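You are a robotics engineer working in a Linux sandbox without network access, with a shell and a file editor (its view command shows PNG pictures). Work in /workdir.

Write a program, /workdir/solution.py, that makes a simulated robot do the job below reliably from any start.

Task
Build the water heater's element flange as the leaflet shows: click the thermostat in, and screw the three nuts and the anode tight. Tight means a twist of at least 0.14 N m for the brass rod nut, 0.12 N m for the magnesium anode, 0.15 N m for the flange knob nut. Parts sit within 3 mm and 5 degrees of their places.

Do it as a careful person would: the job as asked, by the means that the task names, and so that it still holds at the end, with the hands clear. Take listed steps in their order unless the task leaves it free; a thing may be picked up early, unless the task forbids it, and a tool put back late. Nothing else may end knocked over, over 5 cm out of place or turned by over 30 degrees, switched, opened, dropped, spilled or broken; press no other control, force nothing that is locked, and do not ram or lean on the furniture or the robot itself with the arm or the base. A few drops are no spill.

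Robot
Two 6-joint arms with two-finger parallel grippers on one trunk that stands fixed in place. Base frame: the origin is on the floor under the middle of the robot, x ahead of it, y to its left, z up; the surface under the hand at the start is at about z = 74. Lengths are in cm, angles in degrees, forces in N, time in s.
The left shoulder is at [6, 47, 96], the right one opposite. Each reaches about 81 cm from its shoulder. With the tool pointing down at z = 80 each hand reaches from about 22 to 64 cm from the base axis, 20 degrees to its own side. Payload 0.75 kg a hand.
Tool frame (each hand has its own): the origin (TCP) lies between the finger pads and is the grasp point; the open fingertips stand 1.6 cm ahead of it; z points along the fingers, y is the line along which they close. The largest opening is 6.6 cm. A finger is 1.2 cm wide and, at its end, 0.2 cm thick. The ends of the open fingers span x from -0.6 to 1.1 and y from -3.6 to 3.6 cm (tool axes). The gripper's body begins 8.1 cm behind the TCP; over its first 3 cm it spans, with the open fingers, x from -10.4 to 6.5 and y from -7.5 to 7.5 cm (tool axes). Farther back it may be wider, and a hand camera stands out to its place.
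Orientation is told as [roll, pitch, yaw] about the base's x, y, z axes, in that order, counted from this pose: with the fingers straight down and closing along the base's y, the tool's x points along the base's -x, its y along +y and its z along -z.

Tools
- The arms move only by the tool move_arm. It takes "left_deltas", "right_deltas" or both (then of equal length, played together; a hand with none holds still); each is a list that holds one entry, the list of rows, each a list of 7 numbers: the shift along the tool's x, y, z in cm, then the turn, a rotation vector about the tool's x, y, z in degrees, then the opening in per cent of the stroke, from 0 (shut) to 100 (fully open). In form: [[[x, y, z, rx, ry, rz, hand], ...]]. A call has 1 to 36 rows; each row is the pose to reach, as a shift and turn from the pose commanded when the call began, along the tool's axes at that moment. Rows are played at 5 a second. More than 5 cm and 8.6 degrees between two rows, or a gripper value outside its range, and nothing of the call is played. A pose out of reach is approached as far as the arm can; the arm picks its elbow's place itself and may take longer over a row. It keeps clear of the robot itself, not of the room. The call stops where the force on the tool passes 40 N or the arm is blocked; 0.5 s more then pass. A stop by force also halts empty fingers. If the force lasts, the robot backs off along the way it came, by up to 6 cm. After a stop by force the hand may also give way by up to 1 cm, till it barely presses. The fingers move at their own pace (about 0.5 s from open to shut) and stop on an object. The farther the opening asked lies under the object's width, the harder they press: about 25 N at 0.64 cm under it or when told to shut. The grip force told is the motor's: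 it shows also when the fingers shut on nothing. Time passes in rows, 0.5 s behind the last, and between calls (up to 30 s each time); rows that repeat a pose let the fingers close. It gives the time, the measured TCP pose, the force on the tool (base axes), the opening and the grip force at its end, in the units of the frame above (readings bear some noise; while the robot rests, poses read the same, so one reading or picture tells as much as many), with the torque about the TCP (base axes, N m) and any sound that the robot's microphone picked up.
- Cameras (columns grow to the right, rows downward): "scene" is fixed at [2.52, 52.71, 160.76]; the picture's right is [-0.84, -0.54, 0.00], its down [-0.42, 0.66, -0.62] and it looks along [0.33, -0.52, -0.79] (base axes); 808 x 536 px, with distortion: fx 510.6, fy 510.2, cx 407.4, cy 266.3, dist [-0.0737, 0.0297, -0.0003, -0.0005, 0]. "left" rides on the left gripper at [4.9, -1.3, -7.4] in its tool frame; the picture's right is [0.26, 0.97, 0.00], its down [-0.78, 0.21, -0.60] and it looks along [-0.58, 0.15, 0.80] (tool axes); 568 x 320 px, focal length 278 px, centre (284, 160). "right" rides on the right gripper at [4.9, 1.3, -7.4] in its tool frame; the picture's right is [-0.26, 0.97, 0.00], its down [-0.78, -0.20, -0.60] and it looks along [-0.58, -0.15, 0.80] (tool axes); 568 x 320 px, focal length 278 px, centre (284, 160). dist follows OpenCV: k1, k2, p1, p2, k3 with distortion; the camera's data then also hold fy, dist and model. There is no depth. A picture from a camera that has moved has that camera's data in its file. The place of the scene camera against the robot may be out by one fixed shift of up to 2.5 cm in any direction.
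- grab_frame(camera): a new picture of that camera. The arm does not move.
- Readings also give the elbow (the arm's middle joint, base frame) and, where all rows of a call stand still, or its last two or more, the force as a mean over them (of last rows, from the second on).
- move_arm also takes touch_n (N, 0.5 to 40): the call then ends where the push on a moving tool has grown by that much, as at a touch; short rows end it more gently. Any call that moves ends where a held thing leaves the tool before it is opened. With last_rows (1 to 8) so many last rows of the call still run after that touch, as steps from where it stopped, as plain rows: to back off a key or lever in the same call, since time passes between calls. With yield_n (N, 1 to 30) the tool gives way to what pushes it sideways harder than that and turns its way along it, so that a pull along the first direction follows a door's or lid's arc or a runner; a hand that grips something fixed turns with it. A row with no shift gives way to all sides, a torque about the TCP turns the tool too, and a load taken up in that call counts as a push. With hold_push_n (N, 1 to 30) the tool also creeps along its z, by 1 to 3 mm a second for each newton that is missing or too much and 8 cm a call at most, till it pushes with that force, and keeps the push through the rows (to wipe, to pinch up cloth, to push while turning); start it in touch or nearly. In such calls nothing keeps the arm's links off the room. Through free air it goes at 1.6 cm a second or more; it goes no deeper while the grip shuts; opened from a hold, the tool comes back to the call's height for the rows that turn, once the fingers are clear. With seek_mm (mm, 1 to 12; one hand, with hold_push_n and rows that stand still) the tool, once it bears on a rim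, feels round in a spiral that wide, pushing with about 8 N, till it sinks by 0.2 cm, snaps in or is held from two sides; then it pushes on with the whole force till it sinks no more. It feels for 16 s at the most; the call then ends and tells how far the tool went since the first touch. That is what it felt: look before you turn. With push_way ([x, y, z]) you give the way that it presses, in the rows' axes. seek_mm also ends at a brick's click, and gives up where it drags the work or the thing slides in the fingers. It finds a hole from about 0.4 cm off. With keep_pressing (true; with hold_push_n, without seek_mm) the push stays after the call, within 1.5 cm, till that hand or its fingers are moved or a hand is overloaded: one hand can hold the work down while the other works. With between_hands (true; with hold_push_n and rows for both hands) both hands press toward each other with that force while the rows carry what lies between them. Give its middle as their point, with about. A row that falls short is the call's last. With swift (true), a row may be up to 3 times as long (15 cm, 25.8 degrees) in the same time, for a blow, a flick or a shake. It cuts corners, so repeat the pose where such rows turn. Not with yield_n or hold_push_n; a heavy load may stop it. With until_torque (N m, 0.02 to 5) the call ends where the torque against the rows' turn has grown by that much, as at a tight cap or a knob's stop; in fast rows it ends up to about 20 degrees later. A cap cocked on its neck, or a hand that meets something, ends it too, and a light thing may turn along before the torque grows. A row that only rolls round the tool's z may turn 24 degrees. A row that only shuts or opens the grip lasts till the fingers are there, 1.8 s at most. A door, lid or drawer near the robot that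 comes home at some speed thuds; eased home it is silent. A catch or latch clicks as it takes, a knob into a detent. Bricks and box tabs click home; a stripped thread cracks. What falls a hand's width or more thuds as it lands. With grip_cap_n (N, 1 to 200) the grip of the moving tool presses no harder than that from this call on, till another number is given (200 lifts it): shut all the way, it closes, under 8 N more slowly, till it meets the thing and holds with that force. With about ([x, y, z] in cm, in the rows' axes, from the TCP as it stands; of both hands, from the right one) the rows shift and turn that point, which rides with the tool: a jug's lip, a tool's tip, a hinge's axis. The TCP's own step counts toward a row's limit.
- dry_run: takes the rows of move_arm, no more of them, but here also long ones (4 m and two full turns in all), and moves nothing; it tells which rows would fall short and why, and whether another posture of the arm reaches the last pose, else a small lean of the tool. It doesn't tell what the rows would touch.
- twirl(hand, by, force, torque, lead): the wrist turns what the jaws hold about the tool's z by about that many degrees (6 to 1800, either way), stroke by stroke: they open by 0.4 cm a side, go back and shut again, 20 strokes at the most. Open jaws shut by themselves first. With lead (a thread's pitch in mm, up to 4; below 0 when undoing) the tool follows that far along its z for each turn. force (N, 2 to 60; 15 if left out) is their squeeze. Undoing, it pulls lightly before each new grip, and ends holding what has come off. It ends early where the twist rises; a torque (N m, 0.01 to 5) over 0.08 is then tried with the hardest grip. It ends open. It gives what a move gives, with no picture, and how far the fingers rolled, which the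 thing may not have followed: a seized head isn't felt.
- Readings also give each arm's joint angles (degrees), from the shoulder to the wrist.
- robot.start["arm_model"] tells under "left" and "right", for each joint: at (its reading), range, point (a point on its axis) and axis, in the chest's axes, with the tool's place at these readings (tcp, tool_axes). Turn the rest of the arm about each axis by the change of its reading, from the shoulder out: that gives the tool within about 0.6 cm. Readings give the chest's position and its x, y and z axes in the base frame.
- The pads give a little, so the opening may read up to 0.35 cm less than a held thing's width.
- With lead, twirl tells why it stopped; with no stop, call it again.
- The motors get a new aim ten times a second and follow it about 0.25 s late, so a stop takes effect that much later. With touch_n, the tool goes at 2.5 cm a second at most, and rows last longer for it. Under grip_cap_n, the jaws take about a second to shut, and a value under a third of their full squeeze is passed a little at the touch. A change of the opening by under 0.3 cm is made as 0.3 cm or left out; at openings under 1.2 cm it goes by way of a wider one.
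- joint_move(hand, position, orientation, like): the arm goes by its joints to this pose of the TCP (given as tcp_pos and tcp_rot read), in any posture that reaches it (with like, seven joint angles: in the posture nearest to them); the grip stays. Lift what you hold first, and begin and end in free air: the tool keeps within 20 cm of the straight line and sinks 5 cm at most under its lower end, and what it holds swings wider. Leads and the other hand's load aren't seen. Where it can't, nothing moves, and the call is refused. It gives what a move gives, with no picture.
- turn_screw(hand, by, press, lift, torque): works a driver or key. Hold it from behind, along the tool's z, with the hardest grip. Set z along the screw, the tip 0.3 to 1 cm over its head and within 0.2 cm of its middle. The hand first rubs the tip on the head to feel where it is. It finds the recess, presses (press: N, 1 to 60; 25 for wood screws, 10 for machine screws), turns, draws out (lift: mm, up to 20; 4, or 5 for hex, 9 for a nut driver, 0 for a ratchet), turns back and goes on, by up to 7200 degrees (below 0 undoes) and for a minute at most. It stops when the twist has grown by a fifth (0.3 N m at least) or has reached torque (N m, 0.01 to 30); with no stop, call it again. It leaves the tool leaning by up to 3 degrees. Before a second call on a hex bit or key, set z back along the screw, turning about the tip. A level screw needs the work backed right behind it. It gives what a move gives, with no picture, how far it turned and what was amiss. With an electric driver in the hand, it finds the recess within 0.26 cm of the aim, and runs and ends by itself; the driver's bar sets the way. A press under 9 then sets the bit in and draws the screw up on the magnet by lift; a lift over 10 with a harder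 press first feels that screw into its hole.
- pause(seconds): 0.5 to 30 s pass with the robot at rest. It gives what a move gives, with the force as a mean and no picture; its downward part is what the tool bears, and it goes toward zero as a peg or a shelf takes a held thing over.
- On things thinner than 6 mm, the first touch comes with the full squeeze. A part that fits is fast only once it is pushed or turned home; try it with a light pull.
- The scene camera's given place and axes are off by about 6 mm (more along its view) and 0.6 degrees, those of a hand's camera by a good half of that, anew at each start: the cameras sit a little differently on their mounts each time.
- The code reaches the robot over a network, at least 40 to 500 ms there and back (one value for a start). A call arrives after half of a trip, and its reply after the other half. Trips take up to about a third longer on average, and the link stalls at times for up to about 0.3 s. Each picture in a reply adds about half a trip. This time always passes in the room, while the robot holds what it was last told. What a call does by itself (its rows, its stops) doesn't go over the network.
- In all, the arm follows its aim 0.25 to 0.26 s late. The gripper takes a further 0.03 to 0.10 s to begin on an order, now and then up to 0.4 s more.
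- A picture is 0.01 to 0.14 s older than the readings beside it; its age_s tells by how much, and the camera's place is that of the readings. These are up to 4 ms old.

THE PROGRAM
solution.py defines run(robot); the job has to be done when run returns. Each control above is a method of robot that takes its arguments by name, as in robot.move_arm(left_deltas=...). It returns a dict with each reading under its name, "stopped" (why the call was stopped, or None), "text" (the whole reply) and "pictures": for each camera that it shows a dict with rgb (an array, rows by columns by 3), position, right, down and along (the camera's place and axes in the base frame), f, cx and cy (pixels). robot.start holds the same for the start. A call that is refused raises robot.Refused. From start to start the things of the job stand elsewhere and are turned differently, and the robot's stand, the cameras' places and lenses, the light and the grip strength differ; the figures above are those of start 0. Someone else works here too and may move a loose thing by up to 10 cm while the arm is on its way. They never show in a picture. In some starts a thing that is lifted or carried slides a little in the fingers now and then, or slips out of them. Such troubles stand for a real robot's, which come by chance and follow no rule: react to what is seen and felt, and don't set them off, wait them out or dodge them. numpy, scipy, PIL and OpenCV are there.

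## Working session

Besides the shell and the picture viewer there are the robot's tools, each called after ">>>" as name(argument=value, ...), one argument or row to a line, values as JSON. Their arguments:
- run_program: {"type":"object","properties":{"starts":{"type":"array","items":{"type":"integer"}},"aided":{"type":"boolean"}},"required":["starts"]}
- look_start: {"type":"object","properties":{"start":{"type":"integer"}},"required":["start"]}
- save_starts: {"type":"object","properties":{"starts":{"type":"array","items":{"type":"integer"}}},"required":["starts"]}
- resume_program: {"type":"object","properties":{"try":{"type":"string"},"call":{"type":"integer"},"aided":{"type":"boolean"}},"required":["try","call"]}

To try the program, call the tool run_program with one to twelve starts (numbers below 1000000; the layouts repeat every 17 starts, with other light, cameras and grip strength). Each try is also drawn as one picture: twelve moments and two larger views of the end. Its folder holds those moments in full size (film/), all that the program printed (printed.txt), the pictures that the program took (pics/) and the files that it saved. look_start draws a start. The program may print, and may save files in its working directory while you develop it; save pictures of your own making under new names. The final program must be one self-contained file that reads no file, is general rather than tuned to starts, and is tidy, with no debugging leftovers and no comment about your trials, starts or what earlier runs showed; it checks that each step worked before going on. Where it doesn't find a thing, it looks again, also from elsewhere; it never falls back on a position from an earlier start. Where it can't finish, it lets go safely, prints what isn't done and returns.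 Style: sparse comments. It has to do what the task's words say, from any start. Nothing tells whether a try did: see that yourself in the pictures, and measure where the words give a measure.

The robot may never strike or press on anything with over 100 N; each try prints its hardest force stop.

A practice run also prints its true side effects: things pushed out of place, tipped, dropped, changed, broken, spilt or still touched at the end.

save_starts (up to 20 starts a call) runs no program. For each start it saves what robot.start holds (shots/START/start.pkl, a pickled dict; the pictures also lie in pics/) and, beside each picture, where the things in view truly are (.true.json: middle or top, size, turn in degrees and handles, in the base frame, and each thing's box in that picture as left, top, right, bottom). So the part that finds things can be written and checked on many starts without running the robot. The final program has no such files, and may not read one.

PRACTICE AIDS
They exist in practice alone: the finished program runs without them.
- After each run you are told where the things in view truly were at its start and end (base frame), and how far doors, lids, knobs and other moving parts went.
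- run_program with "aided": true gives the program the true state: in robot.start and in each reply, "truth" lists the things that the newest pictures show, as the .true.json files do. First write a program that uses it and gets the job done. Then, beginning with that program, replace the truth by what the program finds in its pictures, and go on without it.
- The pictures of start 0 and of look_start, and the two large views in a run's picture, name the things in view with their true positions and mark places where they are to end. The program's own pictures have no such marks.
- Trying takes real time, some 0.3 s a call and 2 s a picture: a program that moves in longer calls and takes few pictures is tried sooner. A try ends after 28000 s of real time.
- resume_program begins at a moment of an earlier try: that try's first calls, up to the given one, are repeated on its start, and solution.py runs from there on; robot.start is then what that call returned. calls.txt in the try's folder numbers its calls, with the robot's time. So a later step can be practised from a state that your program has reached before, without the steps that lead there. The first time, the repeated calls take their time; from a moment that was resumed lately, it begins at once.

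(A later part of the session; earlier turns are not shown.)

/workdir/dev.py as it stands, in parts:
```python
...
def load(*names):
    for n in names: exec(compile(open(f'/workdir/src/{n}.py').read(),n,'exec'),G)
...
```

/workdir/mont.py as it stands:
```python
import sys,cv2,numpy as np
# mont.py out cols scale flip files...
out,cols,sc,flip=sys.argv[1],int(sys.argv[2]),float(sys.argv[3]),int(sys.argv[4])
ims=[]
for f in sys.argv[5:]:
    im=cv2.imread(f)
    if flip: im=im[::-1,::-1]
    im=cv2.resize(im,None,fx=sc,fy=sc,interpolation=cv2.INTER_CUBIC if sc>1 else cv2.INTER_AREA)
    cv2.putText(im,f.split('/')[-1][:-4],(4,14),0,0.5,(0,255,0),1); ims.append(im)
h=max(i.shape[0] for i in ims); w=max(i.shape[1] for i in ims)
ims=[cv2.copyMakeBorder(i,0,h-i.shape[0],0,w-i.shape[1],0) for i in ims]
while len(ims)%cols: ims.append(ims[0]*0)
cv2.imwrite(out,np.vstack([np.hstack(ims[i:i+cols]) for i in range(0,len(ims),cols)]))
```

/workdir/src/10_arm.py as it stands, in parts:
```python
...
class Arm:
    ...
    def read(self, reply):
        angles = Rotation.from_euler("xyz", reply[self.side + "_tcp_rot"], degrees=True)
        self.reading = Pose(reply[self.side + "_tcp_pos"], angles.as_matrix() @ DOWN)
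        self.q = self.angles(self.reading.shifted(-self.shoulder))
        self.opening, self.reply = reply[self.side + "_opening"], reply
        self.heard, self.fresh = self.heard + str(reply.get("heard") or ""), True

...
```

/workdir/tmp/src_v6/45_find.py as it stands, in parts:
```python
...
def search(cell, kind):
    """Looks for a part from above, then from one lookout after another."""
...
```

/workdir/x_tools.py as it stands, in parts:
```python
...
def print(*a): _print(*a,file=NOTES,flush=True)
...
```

```bash
cd /workdir && sed -n '/===== knob nut 2/,$p' runs/030_start85/notes.txt | cut -c1-220 | head -40; echo; sed -n '/===== anode/,$p' runs/030_start89/notes.txt | cut -c1-200 | head -90
```

```text
===== knob nut 2 1100.3
1103 #492/172 inspect knob right 0.75 err [ 0.36 -0.   -0.02] yaw -0.0/-7.0 lean 0.1/0 [-10.64 -28.2   -0.02]
1103 #492/173 seen 0.75 err [ 0.36 -0.   -0.02] yaw -0.0/-7.0 lean 0.1/0 [-10.64 -28.2   -0.02]
1103 #492/173 plan knob 0.88 right -70 42 20.00 [ 0.   -7.    4.57]
1112 #495/174 pre 0.66 err [ 0.48 -0.02 -0.09] yaw 0.0/-7.0 lean 0.1/0
1119 #498/174 shut 2.27 [ 0.16  0.05 -0.05  0.04 -0.04 -0.05]
1121 #500/175 held 0.54 err [ 0.55 -0.1  -0.16] yaw -0.2/-5.0 lean 0.2/1
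1134 #505/177 over 0.55 err [ 0.15  0.18 -0.11] yaw 89.8/85.0 lean 1.8/1 [ 0.18  0.09  4.02  0.84 -1.64 -0.2 ]
1141 #509/179 align 0.63 err [ 0.15  0.15 -0.09] yaw 89.8/85.0 lean 0.1/1 [ 0.05 -0.05  1.44 -0.04  0.13 -0.23]
1145 #510/179 plain [ 0.07  0.13  0.33  0.36 -0.14  0.07] 2.27 F[1.6, 3.7, 2.5] M[-0.09, -0.03, -0.1]
1147 #513/181 check 0.64 err [ 0.19  0.23 -0.07] yaw 90.2/86.0 lean 0.4/1 [0.08 0.14 0.26 0.39 0.06 0.2 ]
1154 #516/181 strokes right 130 70 34
1165 #521/183 turns 0.64 err [ 0.22  0.06 -0.17] yaw 0.0/86.0 lean 0.0/0 [ 0.22 -6.94  4.53] (152.68 0.57) (194.22 0.76) [0. 0. 0.] [-0.37 -0.66 -0.73]
1171 #525/185 turns 0.55 err [ 0.23  0.06 -0.18] yaw -0.0/86.0 lean 0.0/0 [ 0.23 -6.94  4.52] (163.25 0.61) (168.99 0.62) [0.01 0.03 0.08] [-0.38 -0.67 -0.71]
1192 #530/187 turns 0.59 err [ 0.31  0.01 -0.14] yaw 0.0/-40.0 lean 0.0/0 [ 0.21 -6.99  4.16] (162.17 0.60) (135.17 0.58) [0.04 0.05 0.01] [-0.37 -0.7  -0.73]
1214 #535/189 turns 0.58 err [ 0.1   0.03 -0.11] yaw 0.0/-20.0 lean 0.0/0 [ 0.07 -6.98  3.79] (154.39 0.58) (126.77 0.61) [0.31 0.13 0.21] [-0.7  -1.2  -2.24]
1227 #538/189 twist 0.20 69.57 [0.13 0.45 0.26] 2.38 F[6.7, 9.1, -4.6] M[-0.12, 0.1, 0.42] False popsnap
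Attempt 1: the right arm stopped: stopped in row 14 (right hand): the held thing left the tool; the commanded pose is now the measured one
1240 #542/189 TROUBLE the right arm stopped: stopped in row 14 (right hand): the held thing left the tool; the commanded pose is now the measured one
1246 #546/190 strokes right 140 70 34
1254 #552/192 turns 0.19 err [0.03 0.22 0.22] yaw -0.0/-39.0 lean 0.0/0 [-0.02 -6.78  4.12] (55.30 0.24) (53.26 0.19) [0. 0. 0.] [-0.7  -1.2  -2.24]
Attempt 2: the knob does not show on its thread
1254 #552/192 TROUBLE the knob does not show on its thread
1254 #553/193 strokes right 140 70 34
1262 #558/195 turns 0.22 err [-0.02  0.    0.2 ] yaw 0.0/-39.0 lean 0.0/0 [-0.06 -7.    4.1 ] (89.68 0.35) (84.53 0.29) [0. 0. 0.] [-0.7  -1.2  -2.24]
Attempt 3: the knob does not show on its thread
1262 #558/195 TROUBLE the knob does not show on its thread
Attempt 1: no knob was found
1336 #589/196 TROUBLE no knob was found
Attempt 2: no knob was found
1395 #617/197 TROUBLE no knob was found
Attempt 3: no knob was found
1452 #645/198 TROUBLE no knob was found
Attempt 4: no knob was found
1510 #673/199 TROUBLE no knob was found
Attempt 5: no knob was found
1568 #701/200 TROUBLE no knob was found
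Attempt 6: no knob was found
1626 #729/201 TROUBLE no knob was found
Traceback (most recent call last):

===== anode 1438.2
1443 #636/211 inspect anode right 0.75 err [ 0.11  0.04 -0.05] yaw 0.0/0.0 lean 0.2/0 [  7.18 -35.96  -0.  ]
1443 #636/212 seen 0.75 err [ 0.11  0.04 -0.05] yaw 0.0/0.0 lean 0.2/0 [  7.18 -35.96  -0.  ]
1443 #636/212 plan anode 0.86 right -10 40 80.00 [ 1.24 -3.09  5.53]
1449 #639/213 pre 0.68 err [ 0.22  0.03 -0.09] yaw 0.0/0.0 lean 0.2/0
1456 #642/213 shut 1.99 [-0.12 -0.07 -0.32 -0.06  0.17 -0.35]
1458 #644/214 held 0.79 err [ 0.18  0.1  -0.1 ] yaw -0.2/0.0 lean 0.7/0
1467 #648/216 over 0.83 err [-0.06  0.13 -0.08] yaw 90.4/90.0 lean 1.1/1 [-0.48  0.21  3.24 -0.01  1.12  0.45]
1478 #654/218 align 0.83 err [-0.03  0.1  -0.07] yaw 90.1/90.0 lean 0.9/1 [-0.19  0.01  1.05 -0.5   0.75  0.15]
1489 #660/220 align 0.83 err [-0.06  0.11 -0.02] yaw 90.0/90.0 lean 0.7/1 [-0.18  0.02  0.9  -0.52  0.5  -0.04]
1498 #665/222 align 0.80 err [-0.03  0.12 -0.06] yaw 89.9/90.0 lean 0.4/0 [ 0.11  0.05  1.66 -0.39  0.15 -0.12]
1503 #666/222 plain [-0.02  0.04 -0.14 -0.08  0.46 -0.16] 1.99 F[-0.8, -3.7, 10.0] M[-0.31, 0.24, 0.17]
1504 #669/224 check 0.85 err [-0.09  0.09 -0.13] yaw 90.0/90.0 lean 0.4/0 [-0.08 -0.07 -0.11 -0.28  0.32  0.  ]
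1511 #672/224 strokes right 90 100 40
1527 #678/226 turns 0.98 err [-0.13  0.01 -0.55] yaw 0.0/90.0 lean 0.0/0 [ 1.17 -3.19  5.  ] (181.90 0.61) (0.00 0.00) [0. 0. 0.] [ 0.17 -0.77 -0.44]
1548 #684/228 turns 0.86 err [-0.03  0.13 -0.13] yaw 0.0/90.0 lean 0.0/0 [ 1.27 -3.07  5.42] (199.66 0.68) (57.33 0.87) [-0.04  0.02  0.05] [ 0.18 -0.83 -0.52]
1560 #687/228 twist 0.20 99.85 [0.04 0.03 0.11] 1.99 F[-7.0, -9.0, -0.2] M[0.21, -0.08, 0.12] False snap
1574 #691/228 twist 0.20 99.78 [0.06 0.01 0.16] 1.99 F[-5.4, -7.9, 0.5] M[0.24, -0.13, 0.14] False snap
1588 #695/228 twist 0.20 99.27 [ 0.07 -0.01  0.13] 1.99 F[-0.8, -4.3, -0.4] M[0.16, 0.06, 0.14] False snap
1593 #699/230 turns 0.82 err [-0.05  0.1  -0.12] yaw -0.0/148.0 lean 0.0/0 [ 1.25 -3.1   5.33] (217.17 0.74) (50.66 0.86) [ 0.02 -0.04  0.11] [ 0.16 -0.84 -0.45]
1605 #702/230 twist 0.20 99.47 [-0.02  0.07  0.11] 1.99 F[-4.2, -6.9, -0.7] M[0.23, -0.07, 0.14] False snap
1619 #706/230 twist 0.20 99.13 [-0.08  0.06  0.15] 1.99 F[-4.7, -6.8, -0.6] M[0.08, -0.18, 0.12] False snap
1634 #710/230 twist 0.20 99.37 [-0.03  0.06  0.12] 1.99 F[-3.1, -5.0, 0.9] M[0.08, 0.11, 0.11] False snap
1639 #714/232 turns 0.84 err [-0.1   0.06 -0.01] yaw -0.0/211.0 lean 0.0/0 [ 1.2  -3.14  5.24] (208.69 0.73) (52.55 0.86) [ 0.09 -0.01  0.14] [ 0.17 -0.85 -0.64]
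1652 #717/232 twist 0.20 99.28 [0.01 0.13 0.14] 1.99 F[-5.0, -6.6, 0.9] M[0.22, -0.18, 0.14] False snap
1668 #721/232 twist 0.20 99.32 [0.05 0.11 0.08] 1.99 F[-5.2, -6.5, 0.4] M[0.2, 0.0, 0.13] False snap
1682 #725/232 twist 0.20 99.32 [0.01 0.11 0.23] 1.99 F[-5.3, -7.1, 0.1] M[0.18, 0.01, 0.13] False snap
1686 #729/234 turns 0.86 err [-0.11  0.15 -0.02] yaw -0.0/-88.0 lean 0.0/0 [ 1.19 -3.15  5.13] (213.59 0.75) (53.50 0.88) [-0.02  0.    0.14] [ 0.16 -0.87 -0.76]
1700 #732/234 twist 0.20 99.09 [0.05 0.13 0.1 ] 1.99 F[-1.2, -3.1, 0.8] M[0.11, 0.08, 0.16] False snap
1716 #736/234 twist 0.20 99.03 [-0.03  0.11  0.09] 1.99 F[-1.8, -4.2, -0.2] M[0.17, 0.01, 0.13] False snap
1730 #740/234 twist 0.20 99.08 [-0.04  0.1   0.08] 1.99 F[-0.6, -4.2, 0.5] M[0.2, -0.01, 0.17] False snap
1735 #744/236 turns 0.79 err [-0.03  0.04 -0.01] yaw -0.0/-28.0 lean 0.0/0 [ 1.17 -3.16  5.04] (202.67 0.72) (54.45 0.86) [ 0.02 -0.02  0.11] [ 0.14 -0.91 -0.8 ]
1747 #747/236 twist 0.20 99.36 [-0.03  0.14 -0.02] 1.99 F[-3.4, -7.7, -0.6] M[0.2, -0.15, 0.09] False snap
1761 #751/236 twist 0.20 99.17 [-0.04  0.15  0.13] 1.99 F[-4.1, -6.8, 0.3] M[0.09, -0.16, 0.14] False snap
1779 #755/236 twist 0.20 98.68 [-0.2   0.16  0.28] 1.99 F[-4.8, -5.9, 0.0] M[0.09, -0.03, 0.24] False snap
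1784 #759/238 turns 0.79 err [-0.02  0.03 -0.09] yaw -0.0/90.0 lean 0.0/0 [ 1.18 -3.17  4.96] (195.25 0.69) (54.45 0.86) [ 0.03 -0.06  0.08] [ 0.12 -0.92 -0.83]
1796 #762/238 twist 0.20 98.99 [-0.16  0.19  0.22] 1.99 F[-4.8, -7.3, -0.6] M[0.07, -0.1, 0.27] False snap
1810 #766/238 twist 0.20 98.93 [-0.06  0.17  0.1 ] 1.99 F[-5.6, -6.9, 0.0] M[0.13, -0.08, 0.28] False snap
1825 #770/238 twist 0.20 98.61 [-0.17  0.19  0.15] 1.99 F[-4.7, -6.9, 0.7] M[0.07, -0.01, 0.28] False snap
1830 #774/240 turns 0.83 err [-0.13  0.04 -0.1 ] yaw -0.0/90.0 lean 0.0/0 [ 1.17 -3.16  4.95] (191.70 0.69) (52.58 0.85) [-0.02 -0.02 -0.03] [ 0.12 -0.93 -0.85]
1839 #777/240 twist 0.20 16.20 [ 0.05 -0.15  0.05] 1.99 F[-2.7, 0.4, -2.2] M[0.06, -0.21, -0.16] True snap
1852 #783/240 twist 0.35 99.53 [-0.07  0.18 -0.03] 1.99 F[-4.4, -8.0, -0.5] M[0.11, -0.06, 0.31] False snap
1868 #787/240 twist 0.20 98.88 [-0.17  0.17  0.02] 1.99 F[-5.3, -7.2, -0.8] M[0.11, -0.05, 0.28] False snap
Attempt 1: the anode does not get tight
1870 #788/240 TROUBLE the anode does not get tight
1876 #792/241 strokes right 90 100 40
1883 #797/243 turns 0.82 err [-0.12  0.06 -0.07] yaw 0.0/90.0 lean 0.0/0 [ 1.18 -3.14  4.98] (166.88 0.56) (44.14 0.92) [0. 0. 0.] [ 0.1  -0.93 -0.68]
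1888 #801/245 turns 0.83 err [-0.08  0.09 -0.14] yaw -0.0/90.0 lean 0.0/0 [ 1.22 -3.11  4.91] (181.55 0.61) (56.23 0.87) [ 0.02 -0.03 -0.06] [ 0.08 -0.93 -0.92]
1902 #804/245 twist 0.20 99.29 [-0.05  0.11  0.  ] 1.99 F[-3.6, -7.5, -0.5] M[0.12, -0.02, 0.31] False snap
1918 #808/245 twist 0.20 99.81 [-0.04  0.13 -0.09] 1.99 F[-7.0, -8.6, -0.3] M[0.07, -0.02, 0.29] False snap
1934 #812/245 twist 0.20 99.75 [-0.09  0.1  -0.11] 1.99 F[-4.5, -7.6, -0.2] M[0.09, -0.01, 0.31] False snap
1939 #816/247 turns 0.85 err [-0.12  0.07 -0.13] yaw 0.0/90.0 lean 0.0/0 [ 1.23 -3.1   4.92] (193.47 0.64) (55.43 0.85) [ 0.07 -0.07 -0.01] [ 0.1  -0.94 -0.89]
1954 #819/247 twist 0.20 99.36 [-0.11  0.11  0.01] 1.99 F[-4.8, -7.2, -0.6] M[0.09, -0.04, 0.3] False snap
1969 #823/247 twist 0.20 99.46 [-0.14  0.12 -0.01] 1.99 F[-4.9, -7.4, -0.3] M[0.08, -0.16, 0.32] False snap
1980 #827/247 twist 0.20 12.59 [0.07 0.04 0.04] 1.99 F[-2.7, -1.0, -5.2] M[0.06, -0.12, -0.24] True snap
1994 #833/247 twist 0.35 99.17 [-0.12  0.1  -0.05] 1.99 F[-5.2, -7.4, 0.2] M[0.15, -0.1, 0.33] False snap
ps[name]()
                                      ~~~~~~~~~~~^^
  File "solution.py", line 1958, in <lambda>
    ("anode", lambda: screw_on(cell, "anode", on_flange(cell, BOSS)))]
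                      ~~~~~~~~^^^^^^^^^^^^^^^^^^^^^^^^^^^^^^^^^^^^^^
  File "solution.py", line 1936, in screw_on
    return persist(cell, lambda: screw_home(cell, part), 3)
  File "solution.py", line 1907, in persist
    return action()
  File "solution.py", line 1936, in <lambda>
    return persist(cell, lambda: screw_home(cell, part), 3)
                                 ~~~~~~~~~~^^^^^^^^^^^^
  File "solution.py", line 1869, in screw_home
    tight = strokes.twist(SNUG) and (strokes.twist(TIGHT) or strokes.twist(SNUG))
                                                             ~~~~~~~~~~~~~^^^^^^
  File "solution.py", line 1842, in twist
    arm.squeeze(0)
    ~~~~~~~~~~~^^^
  File "solution.py", line 318, in squeeze
    self.slide(np.zeros(3))
    ~~~~~~~~~~^^^^^^^^^^^^^
  File "solution.py", line 284, in slide
    self.send([self.command.shifted(self.stand.R.T @ d) for d in offsets + offsets[-1:] * rest], options)
    ~~~~~~~~~^^^^^^^^^^^^^^^^^^^^^^^^^^^^^^^^^^^^^^^^^^^^^^^^^^^^^^^^^^^^^^^^^^^^^^^^^^^^^^^^^^^^^^^^^^^^
  File "solution.py", line 260, in send
    reply = self.robot.move_arm(**{self.side + "_deltas": [rows]}, **options)
  File "solution.py", line 1992, in g
    if s.t>LIMIT: raise TimeoutError('sim limit')
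                  ^^^^^^^^^^^^^^^^^^^^^^^^^^^^^^^
TimeoutError: sim limit
```

```bash
cd /workdir && for s in 86 87 90 93 95 96 99 100 88 91; do echo "== $s"; sed -n '/===== anode/,$p' runs/030_start$s/notes.txt | grep "twist\|turns\|strokes" | python -c "
import sys,re
o=[]
for l in sys.stdin:
    w=l.split()
    if w[2]=='twist':
        M=re.search(r'M\[(.*?)\]',l).group(1).split(', '); o.append('%s:%d:%s%s'%(w[3][1:],float(w[4]),M[2],'*' if 'True' in l else ''))
    elif w[2]=='turns':
        o.append('<z%s y%s>'%(re.findall(r'\[(.*?)\]',l)[1].split()[2],re.search(r'yaw \S+?/(\S+)',l).group(1)))
    else: o.append(' '.join(w[3:]))
print(' '.join(o))"; done
```

```text
== 86
right 100 100 40 <z5.44 y92.0> <z5.46 y92.0> .20:99:0.09 .20:98:0.1 .20:99:0.12 <z5.34 y153.0> .20:99:0.12 .20:99:0.12 .20:99:0.15 <z5.24 y217.0> .20:99:0.13 .20:99:0.12 .20:99:0.1 <z5.14 y-83.0> .20:98:0.11 .20:99:0.09 .20:99:0.12 <z5.03 y-25.0> .20:99:0.15 .20:99:0.12 .20:99:0.26 <z4.96 y92.0> .20:3:-0.1* .35:99:0.08 .20:3:0.0* <z4.97 y92.0>
== 87
left 0 100 40 <z5.37 y90.0> <z5.45 y90.0> .20:99:0.13 .20:100:0.1 .20:99:0.1 <z5.29 y150.0> .20:99:0.12 .20:100:0.13 .20:99:0.13 <z5.19 y209.0> .20:99:0.12 .20:100:0.11 .20:99:0.13 <z5.13 y268.0> .20:100:0.15 .20:100:0.11 .20:99:0.14 <z5.01 y-36.0> .20:99:0.1 .20:99:0.11 .20:99:0.4 <z4.93 y90.0> .20:7:-0.34* .35:99:0.39 .20:99:0.46 .20:10:-0.32* .35:100:0.38 .20:99:0.42 .20:10:-0.32* .35:99:0.43 .20:99:0.42 <z4.93 y90.0> .20:10:-0.29* .35:99:0.38 .20:11:-0.31* <z4.94 y90.0>
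== 90
right 100 100 40 <z5.48 y100.0> <z5.44 y100.0> .20:100:0.08 .20:100:0.09 .20:99:0.1 <z5.34 y159.0> .20:99:0.13 .20:100:0.1 .20:99:0.1 <z5.23 y219.0> .20:99:0.09 .20:99:0.08 .20:99:0.08 <z5.14 y-81.0> .20:99:0.11 .20:100:0.06 .20:99:0.1 <z5.04 y-21.0> .20:99:0.09 .20:99:0.12 .20:48:-0.23* .35:99:0.3 .20:4:-0.29* <z4.93 y86.0>
== 93
right 100 100 40 <z5.58 y91.0> <z5.46 y91.0> .20:99:0.11 .20:99:0.06 .20:99:0.06 <z5.36 y151.0> .20:99:0.1 .20:99:0.12 .20:99:0.11 <z5.25 y212.0> .20:99:0.09 .20:99:0.07 .20:99:0.08 <z5.15 y-88.0> .20:99:0.14 .20:99:0.08 .20:99:0.12 <z5.05 y-27.0> .20:99:0.09 .20:99:0.06 .20:50:-0.24* .35:99:0.31 .20:99:0.31 <z4.97 y90.0> .20:1:-0.29* .35:19:-0.25* <z4.97 y90.0>
== 95
right 100 100 48 <z5.58 y78.0> <z5.45 y78.0> .20:100:0.13 .20:99:0.12 .20:99:0.09 <z5.34 y138.0> .20:99:0.13 .20:99:0.1 .20:99:0.14 <z5.24 y202.0> .20:99:0.14 .20:99:0.12 .20:99:0.12 <z5.14 y257.0> .20:99:0.12 .20:99:0.1 .20:99:0.11 <z5.03 y-42.0> .20:99:0.1 .20:99:0.11 .20:33:-0.29* .35:99:0.34 .20:99:0.31 <z4.95 y80.0> .20:99:0.34 .20:51:-0.09* .35:99:0.3 .20:99:0.35 .20:99:0.28 <z4.95 y79.0> .20:13:-0.23* .35:99:0.28 .20:12:-0.24* <z4.95 y79.0>
== 96
right 90 90 48 <z5.37 y84.0> <z5.45 y84.0> .20:89:0.1 .20:89:0.13 .20:90:0.14 <z5.35 y172.0> .20:89:0.11 .20:90:0.15 .20:90:0.1 <z5.27 y260.0> .20:90:0.12 .20:90:0.07 .20:89:0.1 <z5.18 y-12.0> .20:89:0.15 .20:89:0.14 .20:90:0.12 <z5.08 y77.0> .20:89:0.18 .20:90:0.15 .20:89:0.14 <z4.99 y166.0> .20:88:-0.28* .35:89:0.37 .20:14:-0.32* <z4.96 y85.0>
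== 99
right 100 100 48 <z5.58 y84.0> <z5.44 y84.0> .20:100:0.12 .20:99:0.14 .20:99:0.14 <z5.32 y144.0> .20:100:0.16 .20:99:0.15 .20:100:0.14 <z5.22 y199.0> .20:100:0.17 .20:99:0.11 .20:100:0.1 <z5.12 y258.0> .20:99:0.14 .20:99:0.13 .20:100:0.14 <z5.01 y-43.0> .20:100:0.11 .20:99:0.15 .20:42:-0.26* .35:99:0.38 .20:99:0.38 <z4.93 y83.0> .20:14:-0.17* .35:100:0.35 .20:50:-0.07* <z4.93 y83.0>
== 100
right 100 100 48 <z5.48 y80.0> <z5.46 y80.0> .20:99:0.13 .20:99:0.13 .20:99:0.13 <z5.35 y136.0> .20:99:0.09 .20:99:0.11 .20:99:0.13 <z5.24 y192.0> .20:99:0.12 .20:99:0.16 .20:99:0.13 <z5.14 y246.0> .20:100:0.11 .20:99:0.12 .20:99:0.13 <z5.03 y-60.0> .20:99:0.1 .20:99:0.17 .20:31:-0.14* .35:99:0.37 .20:99:0.33 <z4.96 y80.0> .20:13:-0.22* .35:99:0.38 .20:45:-0.23* <z4.95 y80.0>
== 88
right 90 90 48 <z5.44 y94.0> <z5.42 y94.0> .20:90:0.08 .20:90:0.14 .20:90:0.13 <z5.33 y182.0> .20:90:0.12 .20:90:0.14 .20:89:0.16 <z5.23 y270.0> .20:90:0.08 .20:90:0.16 .20:90:0.06 <z5.11 y0.0> .20:90:0.08 and (strokes.twist(TIGHT) or strokes.twist(SNUG)) 1846, in twist
== 91
left 0 100 40 <z5.38 y88.0> <z5.44 y88.0> .20:99:0.09 .20:99:0.08 .20:99:0.1 <z5.32 y145.0> .20:99:0.08 .20:99:0.07 .20:99:0.1 <z5.22 y196.0> .20:99:0.09 and (strokes.twist(TIGHT) or strokes.twist(SNUG)) 1854, in twist
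```

```bash
cd /workdir && cat > an40.py <<'EOF'
import sys,re
for f in sys.argv[2:]:
    txt=open(f+'/notes.txt').read()
    for sec in txt.split('===== ')[1:]:
        if not sec.startswith(sys.argv[1]): continue
        o=[]
        for l in sec.split('\n'):
            w=l.split()
            if len(w)<4: continue
            if w[2]=='twist':
                M=re.search(r'M\[(.*?)\]',l).group(1).split(', '); o.append('%s:%d:%s%s'%(w[3][1:],float(w[4]),M[2],'*' if 'True' in l else ''))
            elif w[2]=='turns':
                y=re.search(r'yaw \S+?/(\S+)',l); o.append('<z%s y%s>'%(re.findall(r'\[(.*?)\]',l)[1 if y else 0].split()[2],y and y.group(1)[:-2]))
            elif w[2]=='strokes': o.append(' '.join(w[3:]))
            elif w[2]=='TROUBLE': o.append('!!')
        print(f[-3:],' '.join(o))
EOF
python an40.py rod runs/030_*; python an40.py knob runs/030_*
```

```text
100 left -10 70 40 <z17.23 y122> <z17.26 y122> <z16.94 y192> <z16.66 y210> .20:69:0.07 .20:70:0.04 .20:69:0.04 <z16.61 y-10> .20:69:0.09 .20:69:0.12 .20:69:0.07 <z16.56 y164> .20:30:-0.22* .35:48:-0.15* <z16.53 y147>
t85 !! right 90 70 40 <z17.21 y198> <z17.21 y198> <z16.93 y-73> <z16.68 y88> <z16.6 y97> .20:70:0.07 .20:69:0.1 .20:69:0.16 <z16.55 y246> .20:70:0.04 .20:70:0.05 .20:2:-0.1* .35:32:-0.09* <z16.54 y217>
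t86 right 80 70 40 <z17.23 y19> <z17.23 y19> <z17.01 y242> <z16.79 y106> <z16.59 y155> .20:69:0.12 .20:69:0.15 .20:11:-0.12* .35:69:0.17 .20:28:-0.12* <z16.55 y-15>
t87 !! right 90 70 40 <z17.19 y89> <z17.22 y89> <z16.94 y178> <z16.68 y-86> <z16.57 y240> .20:70:0.13 .20:69:0.18 .20:12:-0.03* .35:6:-0.37* <z16.56 y107>
t88 left -10 70 40 <z17.17 y-15> <z17.22 y-15> <z16.91 y90> <z16.62 y131> .20:69:0.09 .20:69:0.11 .20:70:0.09 <z16.57 y-84> .20:70:0.09 .20:70:-0.09 .20:70:0.13 <z16.56 y75> .20:69:0.2 .20:45:-0.09* .35:69:0.26 .20:69:0.33 .20:8:-0.12* .35:70:0.26 .20:9:-0.06* <z16.51 y6>
t89 right 80 70 40 <z17.16 y233> <z17.16 y233> <z16.89 y50> <z16.68 y232> <z16.56 y237> .20:69:0.14 .20:70:0.07 .20:69:0.1 <z16.51 y32> .20:70:0.17 .20:68:-0.21* .35:70:-0.03 .20:33:-0.2* <z16.5 y250>
t90 right 90 70 40 <z17.2 y13> <z17.21 y13> <z16.97 y196> <z16.73 y63> <z16.58 y240> .20:70:0.07 .20:70:0.09 .20:70:0.31 <z16.57 y44> .20:24:-0.34* .35:69:0.16 .20:1:-0.15* <z16.63 y25>
t91 right 90 70 40 <z17.16 y-47> <z17.16 y-47> <z16.94 y192> <z16.71 y60> <z16.59 y24> .20:69:0.11 .20:69:0.13 .20:69:0.15 <z16.53 y177> .20:69:0.1 .20:69:0.13 .20:69:0.19 <z16.47 y-1> .20:29:-0.18* !! right 90 70 40 <z16.51 y-8> <z16.49 y-8> .20:70:0.23 .20:5:-0.16* .35:69:0.27 .20:70:0.29 .20:70:0.25 <z16.51 y-27> .20:70:0.26 .20:7:-0.14* .35:70:0.24 .20:11:-0.02* <z16.53 y-28>
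t93 left -10 70 40 <z17.21 y21> <z17.2 y21> <z16.94 y221> <z16.68 y-43> <z16.52 y230> .20:69:0.07 .20:69:0.11 .20:32:-0.15* .35:20:-0.07* <z16.48 y47>
t95 left -10 70 40 <z17.18 y-29> <z17.21 y-29> <z16.96 y33> <z16.68 y83> <z16.56 y61> .20:70:0.37 .20:22:-0.15* .35:69:0.32 .20:24:-0.17* <z16.56 y-11>
t96 left -10 70 40 <z17.18 y-68> <z17.17 y-68> <z16.89 y-8> <z16.58 y261> .20:69:0.08 .20:69:0.08 .20:69:0.1 <z16.49 y50> .20:69:0.12 .20:12:-0.16* .35:67:-0.16* <z16.5 y-51>
t99 left -10 70 40 <z17.11 y176> <z17.14 y176> <z16.94 y255> <z16.65 y-42> .20:69:0.09 .20:69:0.07 .20:69:0.1 <z16.59 y122> .20:69:0.09 .20:69:0.1 .20:70:0.11 <z16.54 y-85> .20:69:0.16 .20:22:-0.16* .35:22:-0.2* <z16.53 y172>
100 left -60 70 34 <z4.56 y33> <z4.63 y33> <z4.49 y250> <z4.32 y171> <z4.21 y124> <z4.06 y71> <z3.94 y66> <z3.87 y235> .20:30:-0.25* .35:70:0.15 .20:2:-0.15* <z3.85 y200>
100 right 110 70 34 <z4.55 y140> <z4.56 y140> <z4.09 y242> <z3.8 y35> .20:13:-0.26* .35:24:-0.19* <z3.77 y20>
t85 left -70 70 34 <z4.53 y236> <z4.65 y236> <z4.47 y74> <z4.29 y-80> <z4.06 y134> <z3.93 y86> <z3.88 y230> .20:70:0.1 .20:53:-0.29* .35:71:0.41 .20:25:-0.42* <z3.85 y107>
t85 right 130 70 34 <z4.53 y86> <z4.52 y86> <z4.16 y-40> <z3.79 y-20> .20:69:0.42 !! right 140 70 34 <z4.12 y-39> !! right 140 70 34 <z4.1 y-39> !! !! !! !! !! !! !!
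t86 left -50 70 34 <z4.55 y-57> <z4.64 y-57> <z4.46 y201> <z4.28 y114> <z4.15 y20> <z4. y220> <z3.89 y-78> <z3.85 y185> .20:25:-0.32* .35:39:-0.21* <z3.8 y161>
t86 right 110 70 34 <z4.54 y-44> <z4.57 y-44> <z4.27 y229> <z3.97 y45> <z3.76 y210> .20:14:-0.24* .35:29:-0.27* <z3.78 y192>
t87 left -70 70 34 <z4.55 y-18> <z4.61 y-18> <z4.42 y179> <z4.25 y9> <z4.01 y217> <z3.92 y228> <z3.81 y41> .20:70:0.16 .20:70:0.12 .20:30:-0.21* .35:12:-0.22* <z3.77 y224>
t87 right 130 70 34 <z4.58 y254> <z4.6 y254> <z4.14 y4> <z3.82 y154> .20:31:-0.3* .35:33:-0.21* <z3.78 y123>
t88 left -30 70 34 <z4.52 y204> <z4.54 y204> <z4.34 y-82> <z4.11 y-8> <z3.9 y77> <z3.85 y190> .20:70:0.1 .20:45:-0.28* .35:70:0.34 .20:3:-0.27* <z3.79 y77>
t88 !! right 100 70 34 <z4.61 y38> <z4.6 y38> <z4.21 y4> <z3.79 y-81> .20:69:-0.01 .20:69:0.31 .20:68:0.09 <z4.69 y197> !! right 100 70 34 <z3.73 y197> <z3.78 y197> .20:69:0.35 .20:12:-0.25* .35:69:0.33 .20:69:0.36 .20:69:0.38 <z3.75 y195> .20:70:0.39 .20:13:-0.24* .35:70:0.41 .20:14:-0.27* <z3.75 y195>
t89 left -30 70 34 <z4.56 y220> <z4.56 y220> <z4.39 y-24> <z4.21 y180> <z4.01 y-49> <z3.89 y251> <z3.84 y80> .20:24:-0.3* .35:39:-0.09* <z3.83 y48>
t89 right 100 70 34 <z4.55 y0> <z4.55 y0> <z4.18 y12> <z3.82 y267> .20:70:0.44 .20:23:-0.42* .35:31:-0.15* <z3.81 y231>
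t90 left -50 70 34 <z4.57 y152> <z4.55 y152> <z4.41 y-52> <z4.18 y79> <z3.98 y201> <z3.85 y199> .20:69:0.15 .20:69:0.15 .20:22:-0.34* .35:33:-0.37* <z3.84 y31>
t90 right 110 70 34 <z4.52 y103> <z4.56 y103> <z4.15 y-48> <z3.77 y-26> .20:12:-0.31* .35:70:0.11 .20:70:0.28 .20:6:-0.25* .35:70:0.3 .20:12:-0.01* <z3.81 y-53>
t91 left -80 70 42 <z4.6 y193> <z4.6 y193> <z4.43 y66> <z4.28 y0> <z4.14 y-89> <z3.96 y190> <z3.87 y-11> .20:70:0.1 .20:71:0.15 .20:71:0.14 <z3.82 y139> .20:70:0.25 .20:71:0.2 .20:10:-0.24* .35:73:0.35 .20:73:0.35 <z3.79 y71> .20:71:0.32 .20:71:0.28 .20:11:-0.24* .35:14:-0.2* <z3.79 y70>
t91 right 130 70 34 <z4.53 y259> <z4.54 y259> <z4.22 y-16> <z3.91 y163> <z3.81 y222> .20:69:0.13 .20:69:0.43 .20:20:-0.32* .35:25:-0.21* <z3.81 y133>
t93 left -40 70 34 <z4.57 y232> <z4.58 y232> <z4.38 y11> <z4.16 y124> <z3.98 y263> <z3.85 y244> .20:69:0.1 .20:56:-0.25* .35:69:0.53 .20:15:-0.32* <z3.82 y101>
t93 right 130 70 34 <z4.51 y112> <z4.54 y112> <z4.14 y9> <z3.78 y19> .20:69:0.25 .20:0:-0.28* .35:1:-0.25* <z3.77 y-19>
t95 left -50 70 34 <z4.59 y45> <z4.63 y45> <z4.41 y248> <z4.26 y153> <z4.12 y6> <z3.92 y171> <z3.83 y-45> .20:39:-0.41* .35:57:-0.2* <z3.83 y-80>
t95 right 110 70 34 <z4.54 y-36> <z4.57 y-36> <z4.25 y-13> <z3.86 y-5> .20:70:0.04 .20:69:0.0 .20:69:0.15 <z3.82 y154> .20:70:-0.01 .20:69:0.07 .20:69:0.08 <z3.8 y141> .20:69:0.08 .20:70:0.07 .20:0:-0.1* .35:43:0.0* <z3.81 y139>
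t96 left -30 70 34 <z4.55 y-45> <z4.57 y-45> <z4.31 y-7> <z4.09 y42> <z3.87 y130> .20:69:0.06 .20:69:0.13 .20:69:0.11 <z3.8 y-81> .20:69:0.2 .20:24:-0.23* !! left -30 70 34 <z3.76 y194> <z3.77 y194> .20:1:-0.27* .35:35:-0.25* <z3.8 y185>
t96 right 90 70 34 <z4.54 y266> <z4.52 y266> <z4.24 y-67> <z3.8 y-77> .20:70:0.07 .20:70:0.09 .20:38:-0.24* .35:11:-0.07* <z3.79 y110>
t99 !! left -60 70 34 <z4.56 y-77> <z4.59 y-77> <z4.45 y205> <z4.31 y133> <z4.19 y76> <z4.03 y-19> <z3.93 y19> <z3.86 y206> .20:69:0.39 .20:69:0.16 .20:2:-0.11* .35:35:-0.31* <z3.86 y154>
t99 right 110 70 34 <z4.54 y-23> <z4.53 y-23> <z4.13 y210> <z3.75 y233> .20:17:-0.12* .35:7:-0.45* <z3.77 y215>
```

```bash
cd /workdir && cat > an41.py <<'EOF'
import sys,pickle,numpy as np
KIND={'brass rod nut':'nut','flange knob nut':'knob','magnesium anode':'anode'}
for f in sys.argv[1:]:
    L=pickle.load(open(f+'/log.pkl','rb')); T={}; out=[]; last=None
    for n,k,kw,r in L:
        for t in r.get('truth',[]) or []:
            if t['name'] in KIND and t['centre'][2]>79: T[(KIND[t['name']],round(t['centre'][1]/5))]=t
        if 'until_torque' in kw:
            side='left' if 'left_deltas' in kw else 'right'; p=np.array(r[side+'_tcp_pos'])
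            key,t=min(T.items(),key=lambda kt:np.linalg.norm(np.array(kt[1]['centre'])+[0,0,8*(kt[0][0]=='anode')]-p))
            F,M=np.array(r[side+'_ft_force']),np.array(r[side+'_moment'])
            from scipy.spatial.transform import Rotation as R
            Rm=R.from_euler('xyz',r[side+'_tcp_rot'],degrees=True).as_matrix()@np.diag([-1,1,-1.])
            lever=-Rm@[0.3,0,1.0]/100
            Mz=(M+np.cross(lever,F))[2]
            if (key[0],side)!=last: out.append('\n  %s %s g%.0f:'%(key[0],side,r[side+'_grasp_force'])); last=(key[0],side)
            out.append('%d%s'%(round(100*Mz),('*' if kw['until_torque']<0.3 else '#') if r['stopped'] else ''))
    print(f,' '.join(out))
EOF
python an41.py runs/030_*; sed -n '/===== knob nut 2/,/===== anode/p' runs/030_start95/notes.txt | grep "twist\|turns" | cut -c1-170
```

```text
runs/030_start100 
  nut left g28: 9 7 6 12 14 8 -22* -15# 
  knob left g28: -26* 18 -15* 
  knob right g28: -27* -20# 
  anode right g28: 16 18 16 14 16 17 17 21 17 16 17 17 14 21 -15* 42 38 -23* 43 -24*
runs/030_start85 
  nut right g27: 9 12 18 6 7 -11* -9# 
  knob left g26: 13 -30* 43 -42* 
  knob right g27: 42 1*
runs/030_start86 
  nut right g32: 14 17 -13* 20 -12* 
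  knob left g33: -32* -21# 
  knob right g34: -25* -27# 
  anode right g33: 11 13 15 15 16 18 16 15 14 13 12 15 17 15 29 -12* 10 -3*
runs/030_start87 
  nut right g33: 15 20 -4* -38# 
  knob left g32: 19 14 -21* -22# 
  knob right g32: -31* -21# 
  anode left g33: 16 13 13 15 16 16 15 15 16 18 15 17 13 14 43 -35* 42 49 -33* 41 45 -34* 46 45 -31* 41 -32*
runs/030_start88 
  nut left g28: 11 14 12 13 -7 15 23 -9* 29 36 -13* 29 -7* 
  knob left g28: 13 -28* 37 -27* 
  knob right g28: 0 32 9 36 -26* 34 38 39 40 -25* 42 -28* 
  anode right g28: 14 21 19 18 19 22 15 22 9 15
runs/030_start89 
  nut right g33: 16 8 12 20 -22* -1 -20* 
  knob left g32: -30* -10# 
  knob right g33: 45 -43* -16# 
  anode right g33: 16 17 16 17 15 13 17 16 16 17 15 19 12 17 27 30 31 31 -17* 34 31 34 33 34 33 35 -25* 36
runs/030_start90 
  nut right g33: 9 11 33 -35* 18 -17* 
  knob left g33: 18 17 -34* -38# 
  knob right g33: -32* 11 28 -26* 30 -2* 
  anode right g33: 12 13 13 16 13 13 12 11 11 14 9 13 12 15 -23* 33 -32*
runs/030_start91 
  nut right g29: 13 15 17 12 15 21 -18* -1# 25 -16* 30 32 27 28 -15* 26 -2* 
  knob left g29: 15 21 21 30 26 -24* 43 43 37 34 -25* -21# 
  knob right g30: 13 44 -33* -22# 
  anode left g29: 13 11 13 11 10 13 11
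runs/030_start93 
  nut left g33: 10 14 -15* -8# 
  knob left g34: 12 -26* 56 -32* 
  knob right g34: 26 -30* -27# 
  anode right g33: 14 8 8 12 14 13 12 9 10 16 10 14 12 9 -24* 34 33 -31* -26#
runs/030_start95 
  nut left g30: 39 -15* 34 -18* 
  knob left g31: -42* -21# 
  knob right g30: 5 1 16 0 8 9 8 8 -11* 0# 
  anode right g30: 19 17 15 17 15 19 19 16 17 17 15 16 15 15 -30* 39 36 39 -9* 36 39 33 -24* 32 -26*
runs/030_start96 
  nut left g30: 11 11 12 15 -16* -17# 
  knob left g30: 8 16 13 22 -23* -27* -25# 
  knob right g30: 8 10 -24* -8# 
  anode right g30: 14 17 19 15 19 14 17 12 14 19 18 17 22 19 19 -32* 41 -35*
runs/030_start99 
  nut left g33: 10 9 12 10 12 13 18 -16* -20# 
  knob left g33: 42 18 -11* -32# 
  knob right g33: -13* -47# 
  anode right g33: 17 18 18 20 19 18 21 15 15 18 17 18 15 18 -27* 41 41 -19* 39 -7*
1169 #523/183 turns 0.76 err [ 0.12 -0.05 -0.16] yaw 0.0/-36.0 lean 0.0/0 [ 0.02 -7.05  4.54] (194.07 0.74) (162.30 0.89) [0. 0. 0.] [-2.45  1.96 -1.02]
1174 #527/185 turns 0.72 err [ 0.1  -0.05 -0.13] yaw 0.0/-36.0 lean 0.0/0 [ 0.   -7.05  4.57] (191.14 0.72) (137.57 0.72) [0.   0.05 0.02] [-2.46  1.92 -0.97]
1195 #532/187 turns 0.69 err [-0.03 -0.02 -0.05] yaw 0.0/-13.0 lean 0.0/0 [-0.03 -7.02  4.25] (191.46 0.72) (127.17 0.69) [0.01 0.09 0.01] [-2.43  1.88 -0.94]
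1217 #537/189 turns 0.73 err [ 0.11 -0.01 -0.14] yaw 0.0/-5.0 lean 0.0/0 [ 0.01 -7.01  3.86] (187.74 0.72) (139.37 0.77) [-0.    0.12  0.07] [-2.48  1.85 -1.21]
1227 #540/189 twist 0.20 70.32 [-0.15  0.   -0.08] 2.29 F[-5.9, -8.3, 3.8] M[0.21, 0.14, 0.04] False popsnap
1241 #544/189 twist 0.20 69.88 [-0.05  0.05 -0.05] 2.45 F[-7.1, -7.1, 3.6] M[0.06, 0.09, 0.0] False popsnap
1255 #548/189 twist 0.20 69.48 [-0.04  0.08 -0.02] 2.29 F[-4.9, -5.2, 1.7] M[0.03, -0.14, 0.15] False popsnap
1260 #552/191 turns 0.60 err [-0.03 -0.01 -0.08] yaw 0.0/154.0 lean 0.0/0 [-0.03 -7.01  3.82] (173.27 0.71) (129.98 0.74) [0.03 0.   0.02] [-2.45  1.88 -1.06]
1272 #555/191 twist 0.20 70.09 [-0.04  0.06  0.  ] 2.39 F[-6.1, -6.6, 2.9] M[0.11, -0.05, -0.01] False popsnap
1284 #559/191 twist 0.20 69.82 [-0.05  0.05  0.01] 2.39 F[-5.1, -7.1, 3.8] M[0.14, -0.01, 0.07] False popsnap
1296 #563/191 twist 0.20 69.61 [-0.06  0.06  0.02] 2.39 F[-5.2, -6.1, 2.3] M[0.12, 0.03, 0.08] False popsnap
1300 #567/193 turns 0.69 err [ 0.03 -0.03 -0.1 ] yaw 0.0/141.0 lean 0.0/0 [ 0.03 -7.03  3.8 ] (172.44 0.72) (140.49 0.79) [-0.02  0.01 -0.05] [-2.43  1.87 -1.08]
1312 #570/193 twist 0.20 69.77 [-0.12  0.06 -0.08] 2.41 F[-4.9, -4.1, 2.1] M[0.11, 0.0, 0.08] False popsnap
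1324 #574/193 twist 0.20 70.18 [-0.1   0.08 -0.07] 2.41 F[-5.6, -6.0, 2.1] M[0.21, 0.08, 0.07] False popsnap
1333 #578/193 twist 0.20 0.41 [-0.1  -0.05 -0.07] 2.36 F[-5.5, -2.6, -1.7] M[0.07, -0.12, -0.1] True popsnap
1343 #584/193 twist 0.35 43.08 [-0.19 -0.03 -0.17] 2.3 F[-0.2, 0.9, -4.0] M[0.12, -0.11, 0.0] True popsnap
1349 #590/195 turns 0.70 err [ 0.01 -0.03 -0.09] yaw 0.0/139.0 lean 0.0/0 [ 0.01 -7.03  3.81] (173.73 0.72) (144.19 0.77) [0.01 0.02 0.12] [-2.41  1.89 -1.1 ]
```

```bash
cd /workdir && cat > an42.py <<'EOF'
import sys,pickle,numpy as np
L=pickle.load(open(sys.argv[1]+'/log.pkl','rb')); a,b=int(sys.argv[2]),int(sys.argv[3]); names=sys.argv[4:]
for n,k,kw,r in L:
    if a<=n<=b:
        if k=='grab_frame': print(n,kw['camera'],[(t['name'][-12:],t['centre'],t['yaw'],t['tilt']) for t in r['truth'] if any(x in t['name'] for x in names)])
        else:
            side='left' if 'left_deltas' in kw or kw.get('hand')=='left' else 'right'
            print(n,k[:5],side,len(kw[side+'_deltas'][0]) if k=='move_arm' else '',r['t'],r[side+'_tcp_pos'],r[side+'_opening'],r[side+'_ft_force'],r[side+'_moment'],(r['stopped'] or '')[:60],r.get('heard') or '')
EOF
python an42.py runs/030_start85 521 558 sheathed "knob" | cut -c1-230; python - <<'EOF'
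import pickle
L=pickle.load(open('/workdir/runs/030_start85/log.pkl','rb'))
print([r for n,k,kw,r in L if k=='grab_frame'][-80]['truth'][:2])
EOF
cd runs/030_start85; python ../../mont.py ../../tmp/m.jpg 2 0.6 0 o187* o188* o190* o191* o193* o194*
```

```text
521 right [('athed flange', [43.4, 2.4, 86.3], -91.0, 0), ('nge knob nut', [43.5, 9.5, 80.0], 17.0, 0), ('nge knob nut', [43.5, -4.5, 80.8], -4.0, 0)]
522 move_ right 5 1169.6 [44.1, -5.18, 83.81] 4.09 [-4.5, -3.9, 1.0] [-0.06, 0.08, 0.11]  
523 move_ right 3 1171.2 [43.99, -5.2, 83.03] 4.09 [1.3, 0.5, 1.5] [-0.03, 0.08, 0.11]  
524 left [('athed flange', [43.4, 2.4, 86.3], -91.0, 0), ('nge knob nut', [43.5, 9.5, 80.0], 17.0, 0), ('nge knob nut', [43.5, -4.5, 80.8], -4.0, 0)]
525 right [('athed flange', [43.4, 2.4, 86.3], -91.0, 0), ('nge knob nut', [43.5, 9.5, 80.0], 17.0, 0), ('nge knob nut', [43.5, -4.5, 80.8], -4.0, 0)]
526 move_ right 36 1181.5 [43.84, -3.69, 83.14] 3.08 [3.7, 2.7, -2.1] [-0.01, -0.01, -0.01]  
527 move_ right 36 1189.7 [44.3, -5.98, 82.87] 3.08 [-1.9, -1.7, 0.1] [0.05, 0.13, 0.05]  
528 move_ right 10 1192.7 [43.96, -5.21, 83.02] 3.08 [-5.4, -4.0, 0.7] [0.08, -0.08, -0.06]  
529 left [('athed flange', [43.4, 2.4, 86.3], -91.0, 0), ('nge knob nut', [43.5, 9.5, 80.0], 17.0, 0), ('nge knob nut', [43.4, -4.5, 80.4], -130.0, 0)]
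530 right [('athed flange', [43.4, 2.4, 86.3], -91.0, 0), ('nge knob nut', [43.5, 9.5, 80.0], 17.0, 0), ('nge knob nut', [43.4, -4.5, 80.4], -130.0, 0)]
531 move_ right 36 1202.9 [44.34, -3.93, 82.58] 3.11 [-6.9, -3.9, 1.2] [0.01, 0.12, 0.02]  
532 move_ right 36 1211.1 [42.67, -4.63, 82.64] 3.22 [12.2, 17.6, -7.2] [0.09, 0.05, 0.28]  
533 move_ right 11 1214.2 [43.62, -5.34, 82.26] 3.11 [-7.8, -5.6, -0.1] [-0.03, 0.01, -0.02]  
534 left [('athed flange', [43.0, 1.8, 86.3], -93.0, 0), ('nge knob nut', [43.4, 8.9, 80.0], 15.0, 0), ('nge knob nut', [42.7, -5.1, 80.0], -110.0, 0)]
535 right [('athed flange', [43.0, 1.8, 86.3], -93.0, 0), ('nge knob nut', [43.4, 8.9, 80.0], 15.0, 0), ('nge knob nut', [42.7, -5.1, 80.0], -110.0, 0)]
536 move_ right 7 1218.7 [43.69, -5.56, 82.81] 4.03 [-6.6, -5.4, 0.7] [0.05, -0.05, -0.12]  
537 move_ right 2 1220.3 [43.54, -5.68, 82.78] 2.38 [-5.7, -7.2, 5.3] [-0.09, 0.0, 0.03]  
538 move_ right 17 1227.1 [43.31, -5.61, 82.2] 2.38 [6.7, 9.1, -4.6] [-0.12, 0.1, 0.42]  
539 move_ right 2 1228.7 [43.43, -5.91, 82.12] 4.06 [4.1, 3.8, -3.4] [0.06, -0.14, -0.02]  
540 move_ right 14 1232.5 [43.78, -5.6, 82.73] 4.06 [-7.1, -5.4, 1.6] [0.08, -0.07, -0.07]  
541 move_ right 2 1234.0 [43.68, -5.72, 82.72] 2.42 [-4.4, -5.8, 3.6] [-0.11, 0.02, 0.04]  
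542 move_ right 17 1240.7 [44.31, -7.08, 82.18] 0.0 [0.0, 0.3, -0.5] [-0.04, 0.14, 0.01] stopped in row 14 (right hand): the held thing left the tool 
543 scene [('athed flange', [44.0, 2.7, 86.3], -89.0, 0), ('nge knob nut', [43.8, 9.8, 80.0], 19.0, 0), ('nge knob nut', [44.2, -4.2, 80.0], -129.0, 0)]
544 move_ right 2 1242.8 [44.32, -7.1, 82.17] 0.0 [0.8, 0.5, 1.0] [-0.02, 0.08, 0.03]  
545 move_ right 2 1244.4 [44.31, -7.28, 82.14] 1.01 [-2.1, -0.5, -0.4] [0.02, -0.11, -0.05]  
546 move_ right 7 1246.8 [43.19, -9.0, 85.54] 1.01 [5.4, 4.7, -2.9] [0.05, -0.08, -0.09]  
547 joint right  1249.0 [43.22, -8.95, 85.6] 1.01 [2.5, 2.1, 0.0] [-0.07, 0.07, 0.08]  
548 move_ right 7 1251.4 [43.78, -7.71, 86.02] 1.01 [-6.3, -4.0, 0.5] [-0.02, -0.11, -0.04]  
549 move_ left 2 1252.8 [27.79, -7.88, 82.34] 6.58 [3.4, -11.4, -1.7] [0.11, 0.01, 0.03]  
550 move_ right 2 1254.4 [43.78, -7.62, 86.08] 4.09 [-5.0, -3.2, 1.0] [-0.02, -0.09, -0.02]  
551 left [('athed flange', [44.0, 2.7, 86.3], -89.0, 0), ('nge knob nut', [44.2, -4.2, 80.0], -129.0, 0)]
552 right [('athed flange', [44.0, 2.7, 86.3], -89.0, 0), ('nge knob nut', [44.2, -4.2, 80.0], -129.0, 0)]
553 scene [('athed flange', [44.0, 2.7, 86.3], -89.0, 0), ('nge knob nut', [43.8, 9.8, 80.0], 19.0, 0), ('nge knob nut', [44.2, -4.2, 80.0], -129.0, 0)]
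554 move_ right 2 1259.6 [43.8, -7.67, 86.64] 4.09 [0.1, -0.9, -3.0] [0.03, -0.06, -0.09]  
555 move_ left 2 1261.0 [27.61, -8.05, 82.86] 6.58 [-1.7, 8.6, 1.3] [-0.12, -0.05, -0.07]  
556 move_ right 2 1262.4 [43.85, -7.62, 86.8] 4.09 [1.5, 0.6, -3.3] [0.05, -0.05, -0.07]  
557 left [('athed flange', [44.0, 2.7, 86.3], -89.0, 0), ('nge knob nut', [43.8, 9.8, 80.0], 19.0, 0), ('nge knob nut', [44.2, -4.2, 80.0], -129.0, 0)]
558 right [('athed flange', [44.0, 2.7, 86.3], -89.0, 0), ('nge knob nut', [43.8, 9.8, 80.0], 19.0, 0), ('nge knob nut', [44.2, -4.2, 80.0], -129.0, 0)]
[{'name': 'sheathed flange', 'centre': [44.0, 2.7, 86.3], 'size': [16.3, 16.3, 15.6], 'yaw': -89.0, 'tilt': 0, 'foot_top_z': [78.5, 94.0]}, {'name': 'flange gasket', 'centre': [43.9, 2.6, 79.4], 'size': [11.2, 11.2, 1.2], 'yaw': -160.0, 'tilt': 0, 'foot_top_z': [78.8, 80.0]}]
```

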